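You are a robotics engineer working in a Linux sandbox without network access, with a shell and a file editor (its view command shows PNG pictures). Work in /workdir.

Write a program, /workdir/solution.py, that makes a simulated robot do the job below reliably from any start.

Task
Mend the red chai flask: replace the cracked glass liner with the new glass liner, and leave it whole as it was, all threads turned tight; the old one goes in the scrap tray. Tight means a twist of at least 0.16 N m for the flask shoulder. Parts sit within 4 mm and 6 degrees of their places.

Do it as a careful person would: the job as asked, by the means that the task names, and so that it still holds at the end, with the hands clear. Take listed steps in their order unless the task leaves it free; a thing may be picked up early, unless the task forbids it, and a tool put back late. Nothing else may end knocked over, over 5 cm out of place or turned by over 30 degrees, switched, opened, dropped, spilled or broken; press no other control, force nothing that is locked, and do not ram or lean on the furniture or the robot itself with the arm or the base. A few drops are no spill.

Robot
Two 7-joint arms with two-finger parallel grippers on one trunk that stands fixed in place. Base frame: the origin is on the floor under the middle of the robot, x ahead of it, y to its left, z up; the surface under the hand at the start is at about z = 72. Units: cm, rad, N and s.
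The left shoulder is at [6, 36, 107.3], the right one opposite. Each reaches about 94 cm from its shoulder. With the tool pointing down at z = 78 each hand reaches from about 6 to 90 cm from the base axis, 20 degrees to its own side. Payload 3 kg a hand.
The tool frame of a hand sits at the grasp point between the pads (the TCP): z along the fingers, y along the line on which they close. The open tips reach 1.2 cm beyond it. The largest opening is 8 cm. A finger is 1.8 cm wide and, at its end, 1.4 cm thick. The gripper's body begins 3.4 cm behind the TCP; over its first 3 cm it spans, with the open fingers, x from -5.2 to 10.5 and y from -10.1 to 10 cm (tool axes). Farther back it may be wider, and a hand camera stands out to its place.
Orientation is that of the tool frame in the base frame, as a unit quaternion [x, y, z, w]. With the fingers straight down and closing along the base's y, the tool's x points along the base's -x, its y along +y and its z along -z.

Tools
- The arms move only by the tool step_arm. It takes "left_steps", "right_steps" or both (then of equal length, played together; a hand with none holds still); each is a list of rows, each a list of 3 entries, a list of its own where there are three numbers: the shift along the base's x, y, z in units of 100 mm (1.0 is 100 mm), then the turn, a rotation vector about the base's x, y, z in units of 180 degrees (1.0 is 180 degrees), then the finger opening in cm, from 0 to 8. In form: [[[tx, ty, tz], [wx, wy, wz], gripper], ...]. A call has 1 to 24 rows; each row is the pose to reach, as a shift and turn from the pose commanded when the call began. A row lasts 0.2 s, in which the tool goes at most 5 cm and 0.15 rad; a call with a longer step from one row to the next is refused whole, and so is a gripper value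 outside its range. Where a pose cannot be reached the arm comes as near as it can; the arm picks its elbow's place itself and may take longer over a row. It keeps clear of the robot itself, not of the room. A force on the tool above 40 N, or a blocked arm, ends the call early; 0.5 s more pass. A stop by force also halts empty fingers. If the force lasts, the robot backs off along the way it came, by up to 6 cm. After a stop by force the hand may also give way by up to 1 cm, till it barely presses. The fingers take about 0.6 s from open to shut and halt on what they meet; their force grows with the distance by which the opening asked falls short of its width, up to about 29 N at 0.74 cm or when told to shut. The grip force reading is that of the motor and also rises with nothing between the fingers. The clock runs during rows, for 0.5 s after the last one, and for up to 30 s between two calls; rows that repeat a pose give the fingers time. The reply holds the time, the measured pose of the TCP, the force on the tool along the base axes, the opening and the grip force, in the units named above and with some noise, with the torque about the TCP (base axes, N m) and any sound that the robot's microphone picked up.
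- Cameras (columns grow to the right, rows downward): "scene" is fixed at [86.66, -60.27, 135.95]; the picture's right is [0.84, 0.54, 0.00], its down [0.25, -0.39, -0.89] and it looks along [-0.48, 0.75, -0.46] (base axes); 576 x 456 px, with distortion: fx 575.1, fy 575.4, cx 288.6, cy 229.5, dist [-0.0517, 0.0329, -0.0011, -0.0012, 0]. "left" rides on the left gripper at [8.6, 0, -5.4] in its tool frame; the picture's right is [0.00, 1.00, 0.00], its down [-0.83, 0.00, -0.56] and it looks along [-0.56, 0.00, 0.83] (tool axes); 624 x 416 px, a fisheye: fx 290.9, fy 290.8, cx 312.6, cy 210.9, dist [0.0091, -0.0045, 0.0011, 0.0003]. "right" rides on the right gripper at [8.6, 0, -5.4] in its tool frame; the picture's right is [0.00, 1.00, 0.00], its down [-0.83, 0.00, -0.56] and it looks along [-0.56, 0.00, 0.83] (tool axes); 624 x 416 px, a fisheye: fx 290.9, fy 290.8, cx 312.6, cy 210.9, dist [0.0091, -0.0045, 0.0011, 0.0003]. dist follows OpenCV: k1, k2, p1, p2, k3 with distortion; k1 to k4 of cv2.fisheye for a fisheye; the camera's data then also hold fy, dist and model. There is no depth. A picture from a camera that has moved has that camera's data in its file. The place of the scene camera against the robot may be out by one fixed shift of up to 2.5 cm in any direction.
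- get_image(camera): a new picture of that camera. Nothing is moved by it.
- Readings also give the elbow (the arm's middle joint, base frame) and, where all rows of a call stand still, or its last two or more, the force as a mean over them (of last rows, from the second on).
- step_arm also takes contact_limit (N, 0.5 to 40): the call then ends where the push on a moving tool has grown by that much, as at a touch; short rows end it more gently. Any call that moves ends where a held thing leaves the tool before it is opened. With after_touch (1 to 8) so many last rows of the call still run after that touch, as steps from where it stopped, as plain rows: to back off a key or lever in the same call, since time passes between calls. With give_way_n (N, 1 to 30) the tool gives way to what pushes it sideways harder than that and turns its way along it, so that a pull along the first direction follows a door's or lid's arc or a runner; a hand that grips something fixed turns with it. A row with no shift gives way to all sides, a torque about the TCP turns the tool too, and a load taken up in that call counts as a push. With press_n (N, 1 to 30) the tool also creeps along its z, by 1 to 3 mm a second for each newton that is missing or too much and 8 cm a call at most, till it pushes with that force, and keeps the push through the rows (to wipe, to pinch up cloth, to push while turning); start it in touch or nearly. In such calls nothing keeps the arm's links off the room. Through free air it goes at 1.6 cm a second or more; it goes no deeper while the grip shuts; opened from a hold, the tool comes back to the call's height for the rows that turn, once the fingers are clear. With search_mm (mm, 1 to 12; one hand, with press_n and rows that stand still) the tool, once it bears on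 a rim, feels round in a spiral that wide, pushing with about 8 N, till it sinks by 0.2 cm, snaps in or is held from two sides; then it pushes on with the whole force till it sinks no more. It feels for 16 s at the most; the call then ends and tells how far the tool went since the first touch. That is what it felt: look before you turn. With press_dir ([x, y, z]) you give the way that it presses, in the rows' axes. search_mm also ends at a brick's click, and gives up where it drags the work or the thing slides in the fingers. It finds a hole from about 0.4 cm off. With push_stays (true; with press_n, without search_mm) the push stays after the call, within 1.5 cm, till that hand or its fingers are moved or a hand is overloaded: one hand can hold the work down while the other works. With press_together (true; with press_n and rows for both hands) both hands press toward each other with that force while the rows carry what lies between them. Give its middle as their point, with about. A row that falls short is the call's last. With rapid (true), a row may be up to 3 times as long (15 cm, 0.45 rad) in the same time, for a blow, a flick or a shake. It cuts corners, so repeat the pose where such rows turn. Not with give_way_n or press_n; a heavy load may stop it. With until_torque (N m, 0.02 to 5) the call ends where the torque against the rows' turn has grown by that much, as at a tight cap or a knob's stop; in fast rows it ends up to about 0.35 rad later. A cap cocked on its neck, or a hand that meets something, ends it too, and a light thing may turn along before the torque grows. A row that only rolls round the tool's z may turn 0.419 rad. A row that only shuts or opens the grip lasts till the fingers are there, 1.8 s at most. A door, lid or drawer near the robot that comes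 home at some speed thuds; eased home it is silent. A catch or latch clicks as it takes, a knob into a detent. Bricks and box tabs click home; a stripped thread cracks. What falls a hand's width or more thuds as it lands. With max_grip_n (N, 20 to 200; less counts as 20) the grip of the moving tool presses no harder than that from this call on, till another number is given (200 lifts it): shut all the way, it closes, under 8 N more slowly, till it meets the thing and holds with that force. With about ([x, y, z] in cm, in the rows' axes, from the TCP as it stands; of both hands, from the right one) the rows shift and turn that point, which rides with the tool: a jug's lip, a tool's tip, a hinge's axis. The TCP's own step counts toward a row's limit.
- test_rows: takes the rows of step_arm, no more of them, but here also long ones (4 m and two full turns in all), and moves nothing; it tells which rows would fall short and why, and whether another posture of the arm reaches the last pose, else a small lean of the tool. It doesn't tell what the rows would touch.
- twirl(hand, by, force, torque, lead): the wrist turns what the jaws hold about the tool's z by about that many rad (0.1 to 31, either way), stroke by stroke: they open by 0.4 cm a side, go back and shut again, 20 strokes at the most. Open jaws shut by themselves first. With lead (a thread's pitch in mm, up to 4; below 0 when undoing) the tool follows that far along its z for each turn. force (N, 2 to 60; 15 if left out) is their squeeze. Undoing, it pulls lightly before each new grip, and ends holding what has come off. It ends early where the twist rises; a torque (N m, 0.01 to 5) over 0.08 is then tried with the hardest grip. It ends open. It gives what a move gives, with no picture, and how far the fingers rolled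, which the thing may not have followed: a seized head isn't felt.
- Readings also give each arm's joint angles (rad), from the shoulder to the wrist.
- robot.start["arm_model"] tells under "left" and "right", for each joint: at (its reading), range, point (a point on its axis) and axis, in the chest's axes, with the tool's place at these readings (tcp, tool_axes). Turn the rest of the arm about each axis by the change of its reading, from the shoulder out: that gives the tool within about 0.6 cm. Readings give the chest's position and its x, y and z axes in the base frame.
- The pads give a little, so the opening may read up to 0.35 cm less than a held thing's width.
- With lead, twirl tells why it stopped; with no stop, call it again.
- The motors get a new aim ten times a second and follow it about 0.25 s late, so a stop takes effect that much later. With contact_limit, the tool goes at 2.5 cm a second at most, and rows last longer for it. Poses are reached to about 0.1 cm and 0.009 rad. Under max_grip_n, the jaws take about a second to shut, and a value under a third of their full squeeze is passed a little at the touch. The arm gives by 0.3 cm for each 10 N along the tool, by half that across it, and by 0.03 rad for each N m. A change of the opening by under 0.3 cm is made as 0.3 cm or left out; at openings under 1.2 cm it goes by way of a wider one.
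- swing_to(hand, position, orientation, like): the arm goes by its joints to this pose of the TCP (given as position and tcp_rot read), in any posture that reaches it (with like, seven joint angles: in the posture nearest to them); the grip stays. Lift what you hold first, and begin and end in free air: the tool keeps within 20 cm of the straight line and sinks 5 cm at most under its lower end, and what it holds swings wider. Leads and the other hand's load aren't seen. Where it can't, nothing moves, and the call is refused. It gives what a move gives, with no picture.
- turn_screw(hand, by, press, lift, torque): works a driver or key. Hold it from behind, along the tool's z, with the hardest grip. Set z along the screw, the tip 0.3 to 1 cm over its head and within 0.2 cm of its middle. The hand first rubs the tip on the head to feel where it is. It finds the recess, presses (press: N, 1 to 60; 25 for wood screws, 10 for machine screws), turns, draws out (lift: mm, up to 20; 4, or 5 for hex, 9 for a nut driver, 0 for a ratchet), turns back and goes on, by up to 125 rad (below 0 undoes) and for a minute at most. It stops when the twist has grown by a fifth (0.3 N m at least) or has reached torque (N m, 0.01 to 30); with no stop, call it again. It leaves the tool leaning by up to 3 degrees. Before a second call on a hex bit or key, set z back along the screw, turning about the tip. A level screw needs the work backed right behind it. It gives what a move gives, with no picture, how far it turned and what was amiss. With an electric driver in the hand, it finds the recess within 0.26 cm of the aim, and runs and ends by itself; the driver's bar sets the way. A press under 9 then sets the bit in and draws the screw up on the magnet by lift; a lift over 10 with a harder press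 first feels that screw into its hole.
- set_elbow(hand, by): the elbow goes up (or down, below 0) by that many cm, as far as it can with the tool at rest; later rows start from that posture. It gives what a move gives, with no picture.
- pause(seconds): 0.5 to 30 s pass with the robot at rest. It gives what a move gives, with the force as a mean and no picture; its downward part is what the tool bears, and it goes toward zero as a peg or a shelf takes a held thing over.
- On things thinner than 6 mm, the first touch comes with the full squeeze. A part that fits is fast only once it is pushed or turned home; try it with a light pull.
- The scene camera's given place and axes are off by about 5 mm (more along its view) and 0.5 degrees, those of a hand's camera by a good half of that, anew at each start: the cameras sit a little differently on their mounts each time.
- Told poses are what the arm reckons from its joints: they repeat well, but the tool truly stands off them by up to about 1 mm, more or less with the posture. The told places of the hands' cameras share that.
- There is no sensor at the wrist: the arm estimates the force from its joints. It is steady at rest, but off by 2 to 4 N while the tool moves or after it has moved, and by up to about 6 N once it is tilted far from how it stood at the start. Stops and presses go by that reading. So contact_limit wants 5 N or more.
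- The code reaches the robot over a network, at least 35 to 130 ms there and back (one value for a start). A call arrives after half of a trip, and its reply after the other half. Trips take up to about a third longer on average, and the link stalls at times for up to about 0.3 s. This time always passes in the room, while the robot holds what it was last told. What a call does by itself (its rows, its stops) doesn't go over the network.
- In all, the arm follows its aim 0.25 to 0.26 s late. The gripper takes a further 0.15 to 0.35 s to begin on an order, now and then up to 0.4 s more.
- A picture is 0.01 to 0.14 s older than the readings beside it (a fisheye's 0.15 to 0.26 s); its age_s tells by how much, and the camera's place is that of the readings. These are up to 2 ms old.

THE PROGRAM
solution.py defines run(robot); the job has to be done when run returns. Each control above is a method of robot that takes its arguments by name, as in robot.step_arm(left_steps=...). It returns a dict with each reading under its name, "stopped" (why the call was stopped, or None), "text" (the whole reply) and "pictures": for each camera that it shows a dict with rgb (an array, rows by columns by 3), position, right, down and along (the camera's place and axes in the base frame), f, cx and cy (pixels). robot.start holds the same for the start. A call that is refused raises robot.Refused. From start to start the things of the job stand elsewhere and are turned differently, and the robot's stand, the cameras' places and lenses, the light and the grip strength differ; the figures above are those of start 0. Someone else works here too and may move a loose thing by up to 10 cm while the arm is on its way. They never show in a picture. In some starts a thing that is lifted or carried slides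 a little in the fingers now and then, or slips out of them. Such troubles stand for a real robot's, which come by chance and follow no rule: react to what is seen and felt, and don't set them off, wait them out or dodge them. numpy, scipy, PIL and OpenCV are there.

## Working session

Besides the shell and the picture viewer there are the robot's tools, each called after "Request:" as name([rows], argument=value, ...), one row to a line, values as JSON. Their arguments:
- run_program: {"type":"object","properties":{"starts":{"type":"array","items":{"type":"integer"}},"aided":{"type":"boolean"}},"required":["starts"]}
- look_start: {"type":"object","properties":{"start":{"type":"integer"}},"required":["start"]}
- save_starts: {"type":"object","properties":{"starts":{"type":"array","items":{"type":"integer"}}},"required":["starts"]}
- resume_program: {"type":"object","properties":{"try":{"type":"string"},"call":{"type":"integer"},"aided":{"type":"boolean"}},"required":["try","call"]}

Start 0 reads:
time_s: 0.0
left_position: [54.95, 19.85, 116.44]
left_tcp_rot: [0.0, 1.0, 0.0, 0.0]
left_ft_force: [0.0, 0.0, 0.0]
left_wrist_torque: [0.0, 0.0, 0.0]
left_gripper_width: 7.99
left_grip_force: 0.0
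left_joint angles: [0.19, -0.148, 0.119, 1.997, 0.017, 1.292, 0.304]
left_elbow: [9.19, 34.39, 139.79]
right_position: [50.61, -21.29, 112.57]
right_tcp_rot: [0.0, 1.0, 0.0, 0.0]
right_ft_force: [0.0, 0.0, 0.0]
right_wrist_torque: [0.0, 0.0, 0.0]
right_gripper_width: 7.99
right_grip_force: 0.1
right_joint angles: [0.152, -0.274, 0.152, 2.224, 0.044, 1.189, 0.283]
right_elbow: [5.11, -34.93, 139.89]
chest position: [0.0, 0.01, 107.3]
chest axes: [[1.0, -0.0004, 0.0], [0.0004, 1.0, 0.0], [0.0, 0.0, 1.0]]
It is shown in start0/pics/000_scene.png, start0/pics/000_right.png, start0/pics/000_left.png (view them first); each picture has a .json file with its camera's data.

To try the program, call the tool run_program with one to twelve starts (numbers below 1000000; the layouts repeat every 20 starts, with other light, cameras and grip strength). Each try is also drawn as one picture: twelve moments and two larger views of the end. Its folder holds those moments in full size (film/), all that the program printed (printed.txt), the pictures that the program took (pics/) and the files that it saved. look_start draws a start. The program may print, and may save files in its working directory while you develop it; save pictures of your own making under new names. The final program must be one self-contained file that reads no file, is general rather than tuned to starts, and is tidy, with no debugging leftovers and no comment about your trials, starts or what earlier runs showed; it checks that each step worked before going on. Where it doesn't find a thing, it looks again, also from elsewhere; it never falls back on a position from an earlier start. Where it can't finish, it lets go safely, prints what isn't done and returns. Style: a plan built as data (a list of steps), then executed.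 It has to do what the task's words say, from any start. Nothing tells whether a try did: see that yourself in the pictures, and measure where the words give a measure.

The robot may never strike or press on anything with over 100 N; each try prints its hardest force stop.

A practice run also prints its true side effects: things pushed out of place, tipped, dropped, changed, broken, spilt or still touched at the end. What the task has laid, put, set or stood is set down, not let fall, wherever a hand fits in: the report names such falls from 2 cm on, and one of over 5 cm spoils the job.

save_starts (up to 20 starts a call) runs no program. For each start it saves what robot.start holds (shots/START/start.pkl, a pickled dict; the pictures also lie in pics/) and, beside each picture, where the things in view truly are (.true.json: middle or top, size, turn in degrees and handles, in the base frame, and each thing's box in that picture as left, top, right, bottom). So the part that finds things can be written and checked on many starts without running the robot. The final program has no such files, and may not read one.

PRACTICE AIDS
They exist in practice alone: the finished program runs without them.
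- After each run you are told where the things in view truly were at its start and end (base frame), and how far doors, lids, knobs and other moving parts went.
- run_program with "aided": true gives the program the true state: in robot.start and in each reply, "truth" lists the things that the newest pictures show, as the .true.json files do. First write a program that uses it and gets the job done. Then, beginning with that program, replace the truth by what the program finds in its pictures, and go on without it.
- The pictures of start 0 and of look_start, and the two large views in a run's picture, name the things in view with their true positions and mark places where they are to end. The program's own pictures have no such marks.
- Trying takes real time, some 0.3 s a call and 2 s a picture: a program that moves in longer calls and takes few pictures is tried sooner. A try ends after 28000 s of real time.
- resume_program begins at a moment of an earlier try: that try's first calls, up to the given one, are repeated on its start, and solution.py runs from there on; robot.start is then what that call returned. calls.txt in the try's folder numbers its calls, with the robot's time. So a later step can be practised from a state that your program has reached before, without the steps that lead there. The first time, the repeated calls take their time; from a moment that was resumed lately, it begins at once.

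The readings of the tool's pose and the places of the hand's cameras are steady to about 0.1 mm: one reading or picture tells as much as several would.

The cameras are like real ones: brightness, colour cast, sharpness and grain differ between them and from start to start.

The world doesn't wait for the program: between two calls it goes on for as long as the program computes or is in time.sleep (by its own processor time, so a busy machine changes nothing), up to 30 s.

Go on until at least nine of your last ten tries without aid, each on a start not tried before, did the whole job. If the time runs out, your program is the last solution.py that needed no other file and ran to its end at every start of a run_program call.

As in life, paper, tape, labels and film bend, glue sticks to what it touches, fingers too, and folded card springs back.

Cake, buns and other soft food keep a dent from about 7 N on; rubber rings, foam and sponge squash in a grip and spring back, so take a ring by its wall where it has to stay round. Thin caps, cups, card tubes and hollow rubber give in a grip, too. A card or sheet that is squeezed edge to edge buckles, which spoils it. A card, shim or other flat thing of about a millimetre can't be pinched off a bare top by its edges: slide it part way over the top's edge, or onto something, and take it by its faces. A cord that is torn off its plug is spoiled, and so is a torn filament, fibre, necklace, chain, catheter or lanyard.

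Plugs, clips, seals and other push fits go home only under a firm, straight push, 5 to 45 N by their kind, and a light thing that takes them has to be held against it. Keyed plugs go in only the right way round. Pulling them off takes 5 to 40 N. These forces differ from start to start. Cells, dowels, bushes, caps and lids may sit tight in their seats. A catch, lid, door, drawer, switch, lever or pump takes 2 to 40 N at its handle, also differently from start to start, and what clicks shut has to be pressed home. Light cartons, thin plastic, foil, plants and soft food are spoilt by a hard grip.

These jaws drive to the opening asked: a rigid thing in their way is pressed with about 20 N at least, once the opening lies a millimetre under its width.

```bash
cd /workdir; ls -laR . | head -50; cat start0/pics/*.json; nproc; free -g; python3 -V
```

```text
.:
total 16
drwxr-xr-x  4 agent agent 4096 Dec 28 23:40 .
drwxr-xr-x 22 root  root  4096 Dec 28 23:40 ..
drwxr-xr-x  2 agent agent 4096 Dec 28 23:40 pics
drwxr-xr-x  3 agent agent 4096 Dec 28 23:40 start0

./pics:
total 8
drwxr-xr-x 2 agent agent 4096 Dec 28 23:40 .
drwxr-xr-x 4 agent agent 4096 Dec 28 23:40 ..

./start0:
total 12
drwxr-xr-x 3 agent agent 4096 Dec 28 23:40 .
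drwxr-xr-x 4 agent agent 4096 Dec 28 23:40 ..
drwxr-xr-x 2 agent agent 4096 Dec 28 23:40 pics

./start0/pics:
total 996
drwxr-xr-x 2 agent agent   4096 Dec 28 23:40 .
drwxr-xr-x 3 agent agent   4096 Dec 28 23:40 ..
-rw-r--r-- 1 agent agent    269 Jan  1  1970 000_left.json
-rw-r--r-- 1 agent agent 326156 Jan  1  1970 000_left.png
-rw-r--r-- 1 agent agent    269 Jan  1  1970 000_right.json
-rw-r--r-- 1 agent agent 341024 Jan  1  1970 000_right.png
-rw-r--r-- 1 agent agent    275 Jan  1  1970 000_scene.json
-rw-r--r-- 1 agent agent 324074 Jan  1  1970 000_scene.png
{"position": [46.26, 19.89, 121.9], "right": [0.0011, 1.0, 0.0004], "down": [0.8263, -0.0012, 0.5632], "along": [0.5632, -0.0003, -0.8263], "f": 290.9, "cx": 312.6, "cy": 210.9, "fy": 290.8, "dist": [0.0091, -0.0045, 0.0011, 0.0003], "model": "fisheye", "age_s": 0.219}{"position": [42.04, -21.33, 118.1], "right": [0.0005, 1.0, 0.0004], "down": [0.8266, -0.0006, 0.5627], "along": [0.5627, 0.0001, -0.8266], "f": 290.9, "cx": 312.6, "cy": 210.9, "fy": 290.8, "dist": [0.0091, -0.0045, 0.0011, 0.0003], "model": "fisheye", "age_s": 0.163}{"position": [86.66, -60.27, 135.95], "right": [0.844, 0.5363, 0.0], "down": [0.2464, -0.3878, -0.8882], "along": [-0.4763, 0.7496, -0.4595], "f": 575.1, "cx": 288.6, "cy": 229.5, "fy": 575.4, "dist": [-0.0517, 0.0329, -0.0011, -0.0012, 0], "model": "radial", "age_s": 0.062}2
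               total        used        free      shared  buff/cache   available
Mem:               3           0           3           0           0           3
Swap:              0           0           0
Python 3.13.15
```

View /workdir/start0/pics/000_scene.png

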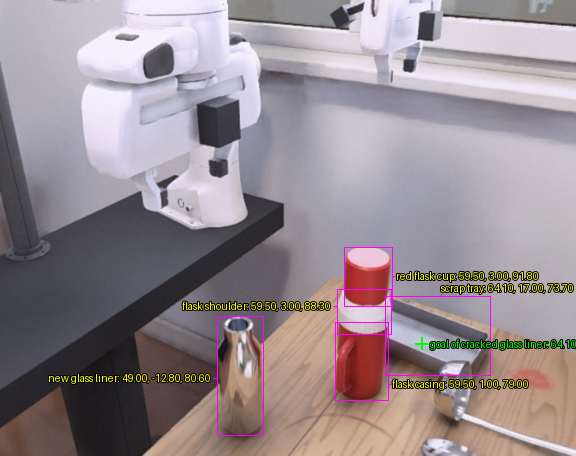

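View /workdir/start0/pics/000_right.png

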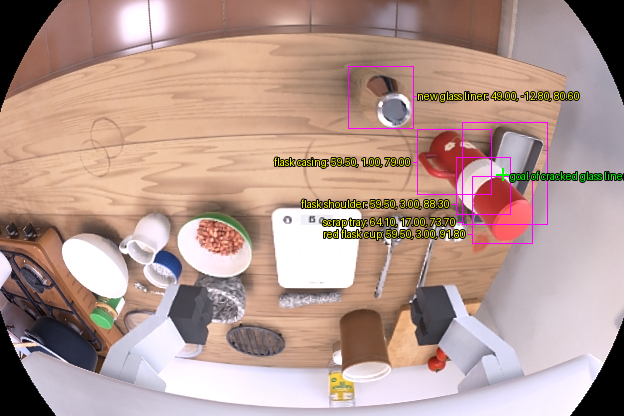

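View /workdir/start0/pics/000_left.png

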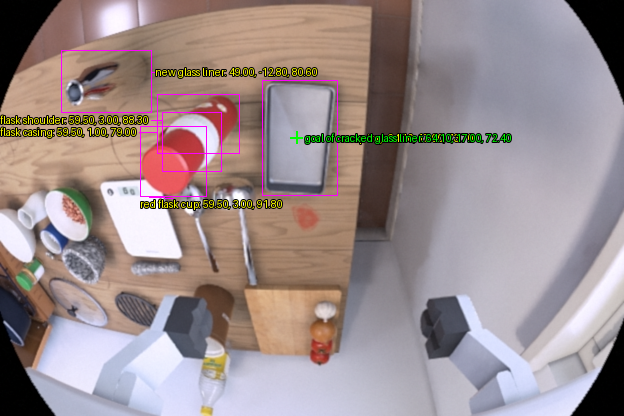

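Request:
save_starts(starts=[0,1,2,3,4,5,6,7,8,9,10,11,12,13,14,15,16,17,18,19])

```text
shots/0: start.pkl, pics/000_scene.true.json, pics/000_right.true.json, pics/000_left.true.json
shots/1: start.pkl, pics/000_scene.true.json, pics/000_right.true.json, pics/000_left.true.json
shots/2: start.pkl, pics/000_scene.true.json, pics/000_right.true.json, pics/000_left.true.json
shots/3: start.pkl, pics/000_scene.true.json, pics/000_right.true.json, pics/000_left.true.json
shots/4: start.pkl, pics/000_scene.true.json, pics/000_right.true.json, pics/000_left.true.json
shots/5: start.pkl, pics/000_scene.true.json, pics/000_right.true.json, pics/000_left.true.json
shots/6: start.pkl, pics/000_scene.true.json, pics/000_right.true.json, pics/000_left.true.json
shots/7: start.pkl, pics/000_scene.true.json, pics/000_right.true.json, pics/000_left.true.json
shots/8: start.pkl, pics/000_scene.true.json, pics/000_right.true.json, pics/000_left.true.json
shots/9: start.pkl, pics/000_scene.true.json, pics/000_right.true.json, pics/000_left.true.json
shots/10: start.pkl, pics/000_scene.true.json, pics/000_right.true.json, pics/000_left.true.json
shots/11: start.pkl, pics/000_scene.true.json, pics/000_right.true.json, pics/000_left.true.json
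shots/12: start.pkl, pics/000_scene.true.json, pics/000_right.true.json, pics/000_left.true.json
shots/13: start.pkl, pics/000_scene.true.json, pics/000_right.true.json, pics/000_left.true.json
shots/14: start.pkl, pics/000_scene.true.json, pics/000_right.true.json, pics/000_left.true.json
shots/15: start.pkl, pics/000_scene.true.json, pics/000_right.true.json, pics/000_left.true.json
shots/16: start.pkl, pics/000_scene.true.json, pics/000_right.true.json, pics/000_left.true.json
shots/17: start.pkl, pics/000_scene.true.json, pics/000_right.true.json, pics/000_left.true.json
shots/18: start.pkl, pics/000_scene.true.json, pics/000_right.true.json, pics/000_left.true.json
shots/19: start.pkl, pics/000_scene.true.json, pics/000_right.true.json, pics/000_left.true.json
```

Request:
look_start(start=1)

```text
time_s: 0.0
left_position: [50.95, 25.78, 118.68]
left_tcp_rot: [0.0, 1.0, 0.0, 0.0]
left_ft_force: [0.0, 0.0, 0.0]
left_wrist_torque: [0.0, 0.0, 0.0]
left_gripper_width: 8.01
left_grip_force: 0.0
left_joint angles: [0.073, -0.319, 0.129, 2.112, 0.042, 1.347, 0.187]
left_elbow: [3.8, 35.08, 139.88]
right_position: [61.82, -15.55, 117.54]
right_tcp_rot: [0.001, 1.0, 0.0, 0.0]
right_ft_force: [0.0, 0.0, 0.0]
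right_wrist_torque: [0.0, 0.0, 0.0]
right_gripper_width: 8.01
right_grip_force: 0.1
right_joint angles: [0.274, 0.101, 0.08, 1.674, -0.007, 1.367, 0.358]
right_elbow: [16.72, -32.3, 137.88]
chest position: [-0.01, -0.01, 107.3]
chest axes: [[1.0, -0.0004, 0.0], [0.0004, 1.0, 0.0], [0.0, 0.0, 1.0]]
pictures: runs/002_start1/pics/000_scene.png, runs/002_start1/pics/000_right.png, runs/002_start1/pics/000_left.png
```

```bash
cd /workdir; ls shots/0 shots/0/pics; cat shots/0/pics/000_left.true.json; echo; python3 -c "
import pickle
d=pickle.load(open('shots/0/start.pkl','rb'))
for k,v in d.items():
    if k=='pictures':
        for c,p in v.items(): print(c,{a:(b if a!='rgb' else b.shape) for a,b in p.items()})
    else: print(k,repr(v))
"; pip list 2>/dev/null
```

```text
shots/0:
pics
start.pkl

shots/0/pics:
000_left.json
000_left.png
000_left.true.json
000_right.json
000_right.png
000_right.true.json
000_scene.json
000_scene.png
000_scene.true.json
{"time_s": 0.0, "things": [{"name": "new glass liner", "centre": [49.0, -12.8, 80.6], "size": [5.8, 5.5, 17.2], "yaw": -1.0, "tilt": 0, "foot_top_z": [72.0, 89.2], "box": [61, 50, 151, 112]}, {"name": "flask shoulder", "centre": [59.5, 3.0, 88.3], "size": [7.5, 7.3, 7.4], "yaw": -90.0, "tilt": 0, "foot_top_z": [84.6, 92.0], "box": [162, 112, 221, 171]}, {"name": "red flask cup", "centre": [59.5, 3.0, 91.8], "size": [6.2, 6.2, 5.9], "yaw": -90.0, "tilt": 0, "foot_top_z": [88.8, 94.7], "box": [140, 126, 206, 196]}, {"name": "scrap", "top": [64.1, 17.0, 72.4], "size": [10.4, 19.4], "yaw": -94.0}, {"name": "flask casing", "centre": [59.5, 1.0, 79.0], "size": [11.2, 7.2, 14.0], "yaw": -90.0, "tilt": 0, "foot_top_z": [72.0, 86.0], "box": [157, 94, 239, 153]}, {"name": "scrap tray", "centre": [64.1, 17.0, 73.7], "size": [11.0, 20.0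, 3.5], "yaw": -94.0, "tilt": 0, "foot_top_z": [72.0, 75.5], "box": [262, 80, 337, 195]}]}
stopped None
text 'time_s: 0.0\nleft_position: [54.95, 19.85, 116.44]\nleft_tcp_rot: [0.0, 1.0, 0.0, 0.0]\nleft_ft_force: [0.0, 0.0, 0.0]\nleft_wrist_torque: [0.0, 0.0, 0.0]\nleft_gripper_width: 7.99\nleft_grip_force: 0.0\nleft_joint angles: [0.19, -0.148, 0.119, 1.997, 0.017, 1.292, 0.304]\nleft_elbow: [9.19, 34.39, 139.79]\nright_position: [50.61, -21.29, 112.57]\nright_tcp_rot: [0.0, 1.0, 0.0, 0.0]\nright_ft_force: [0.0, 0.0, 0.0]\nright_wrist_torque: [0.0, 0.0, 0.0]\nright_gripper_width: 7.99\nright_grip_force: 0.1\nright_joint angles: [0.152, -0.274, 0.152, 2.224, 0.044, 1.189, 0.283]\nright_elbow: [5.11, -34.93, 139.89]\nchest position: [0.0, 0.01, 107.3]\nchest axes: [[1.0, -0.0004, 0.0], [0.0004, 1.0, 0.0], [0.0, 0.0, 1.0]]'
time_s 0.0
left_position [54.95, 19.85, 116.44]
left_tcp_rot [0.0, 1.0, 0.0, 0.0]
left_ft_force [0.0, 0.0, 0.0]
left_wrist_torque [0.0, 0.0, 0.0]
left_gripper_width 7.99
left_grip_force 0.0
left_joint angles [0.19, -0.148, 0.119, 1.997, 0.017, 1.292, 0.304]
left_elbow [9.19, 34.39, 139.79]
right_position [50.61, -21.29, 112.57]
right_tcp_rot [0.0, 1.0, 0.0, 0.0]
right_ft_force [0.0, 0.0, 0.0]
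right_wrist_torque [0.0, 0.0, 0.0]
right_gripper_width 7.99
right_grip_force 0.1
right_joint angles [0.152, -0.274, 0.152, 2.224, 0.044, 1.189, 0.283]
right_elbow [5.11, -34.93, 139.89]
chest position [0.0, 0.01, 107.3]
chest axes [[1.0, -0.0004, 0.0], [0.0004, 1.0, 0.0], [0.0, 0.0, 1.0]]
scene {'position': array([ 86.66, -60.27, 135.95]), 'right': array([0.844 , 0.5363, 0.    ]), 'down': array([ 0.2464, -0.3878, -0.8882]), 'along': array([-0.4763,  0.7496, -0.4595]), 'f': 575.1, 'cx': 288.6, 'cy': 229.5, 'fy': 575.4, 'dist': array([-0.0517,  0.0329, -0.0011, -0.0012,  0.    ]), 'model': 'radial', 'age_s': 0.062, 'rgb': (456, 576, 3)}
right {'position': array([ 42.04, -21.33, 118.1 ]), 'right': array([5.e-04, 1.e+00, 4.e-04]), 'down': array([ 8.266e-01, -6.000e-04,  5.627e-01]), 'along': array([ 5.627e-01,  1.000e-04, -8.266e-01]), 'f': 290.9, 'cx': 312.6, 'cy': 210.9, 'fy': 290.8, 'dist': array([ 0.0091, -0.0045,  0.0011,  0.0003]), 'model': 'fisheye', 'age_s': 0.163, 'rgb': (416, 624, 3)}
left {'position': array([ 46.26,  19.89, 121.9 ]), 'right': array([1.1e-03, 1.0e+00, 4.0e-04]), 'down': array([ 0.8263, -0.0012,  0.5632]), 'along': array([ 5.632e-01, -3.000e-04, -8.263e-01]), 'f': 290.9, 'cx': 312.6, 'cy': 210.9, 'fy': 290.8, 'dist': array([ 0.0091, -0.0045,  0.0011,  0.0003]), 'model': 'fisheye', 'age_s': 0.219, 'rgb': (416, 624, 3)}
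arm_model {'left': {'at': [0.19094, -0.14853, 0.11921, 1.99648, 0.01815, 1.29207, 0.30369], 'range': [[-2.86234, 2.86234], [-1.72788, 1.72788], [-2.86234, 2.86234], [0.10472, 3.03687], [-2.86234, 2.86234], [-0.57596, 3.12414], [-3.64774, 2.07694]], 'point': [[6.0, 36.0, 0.0], [6.0, 36.0, 0.0], [1.41, 36.89, 31.25], [9.18, 34.39, 32.46], [46.53, 22.52, 29.85], [46.53, 22.52, 29.85], [54.93, 19.88, 19.15]], 'axis': [[0.0, 0.0, -1.0], [0.1899, 0.9818, 0.0], [0.1453, -0.0281, -0.989], [0.3039, 0.9525, 0.0176], [-0.9175, 0.2877, 0.2746], [0.2992, 0.9542, 0.0001], [-0.0005, 0.0001, 1.0]], 'slides': [False, False, False, False, False, False, False], 'tcp': [54.93, 19.88, 9.15], 'tool_axes': [[-1.0, 0.0002, -0.0005], [0.0002, 1.0, -0.0001], [0.0005, -0.0001, -1.0]]}, 'right': {'at': [0.15272, -0.27419, 0.15237, 2.22442, 0.04416, 1.18892, 0.28274], 'range': [[-2.86234, 2.86234], [-1.72788, 1.72788], [-2.86234, 2.86234], [0.10472, 3.03687], [-2.86234, 2.86234], [-0.57596, 3.12414], [-3.64774, 2.07694]], 'point': [[6.0, -36.0, 0.0], [6.0, -36.0, 0.0], [-2.46, -37.3, 30.42], [5.11, -34.87, 32.63], [42.17, -23.72, 25.96], [42.17, -23.72, 25.96], [50.62, -21.26, 15.26]], 'axis': [[0.0, 0.0, 1.0], [-0.152, 0.9884, 0.0], [-0.2677, -0.0412, 0.9626], [-0.2946, 0.9547, -0.0411], [0.8911, 0.2589, -0.3728], [-0.2791, 0.9603, -0.0001], [0.0, -0.0001, -1.0]], 'slides': [False, False, False, False, False, False, False], 'tcp': [50.62, -21.27, 5.26], 'tool_axes': [[-1.0, 0.0, 0.0], [0.0, 1.0, -0.0001], [0.0, -0.0001, -1.0]]}}
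```

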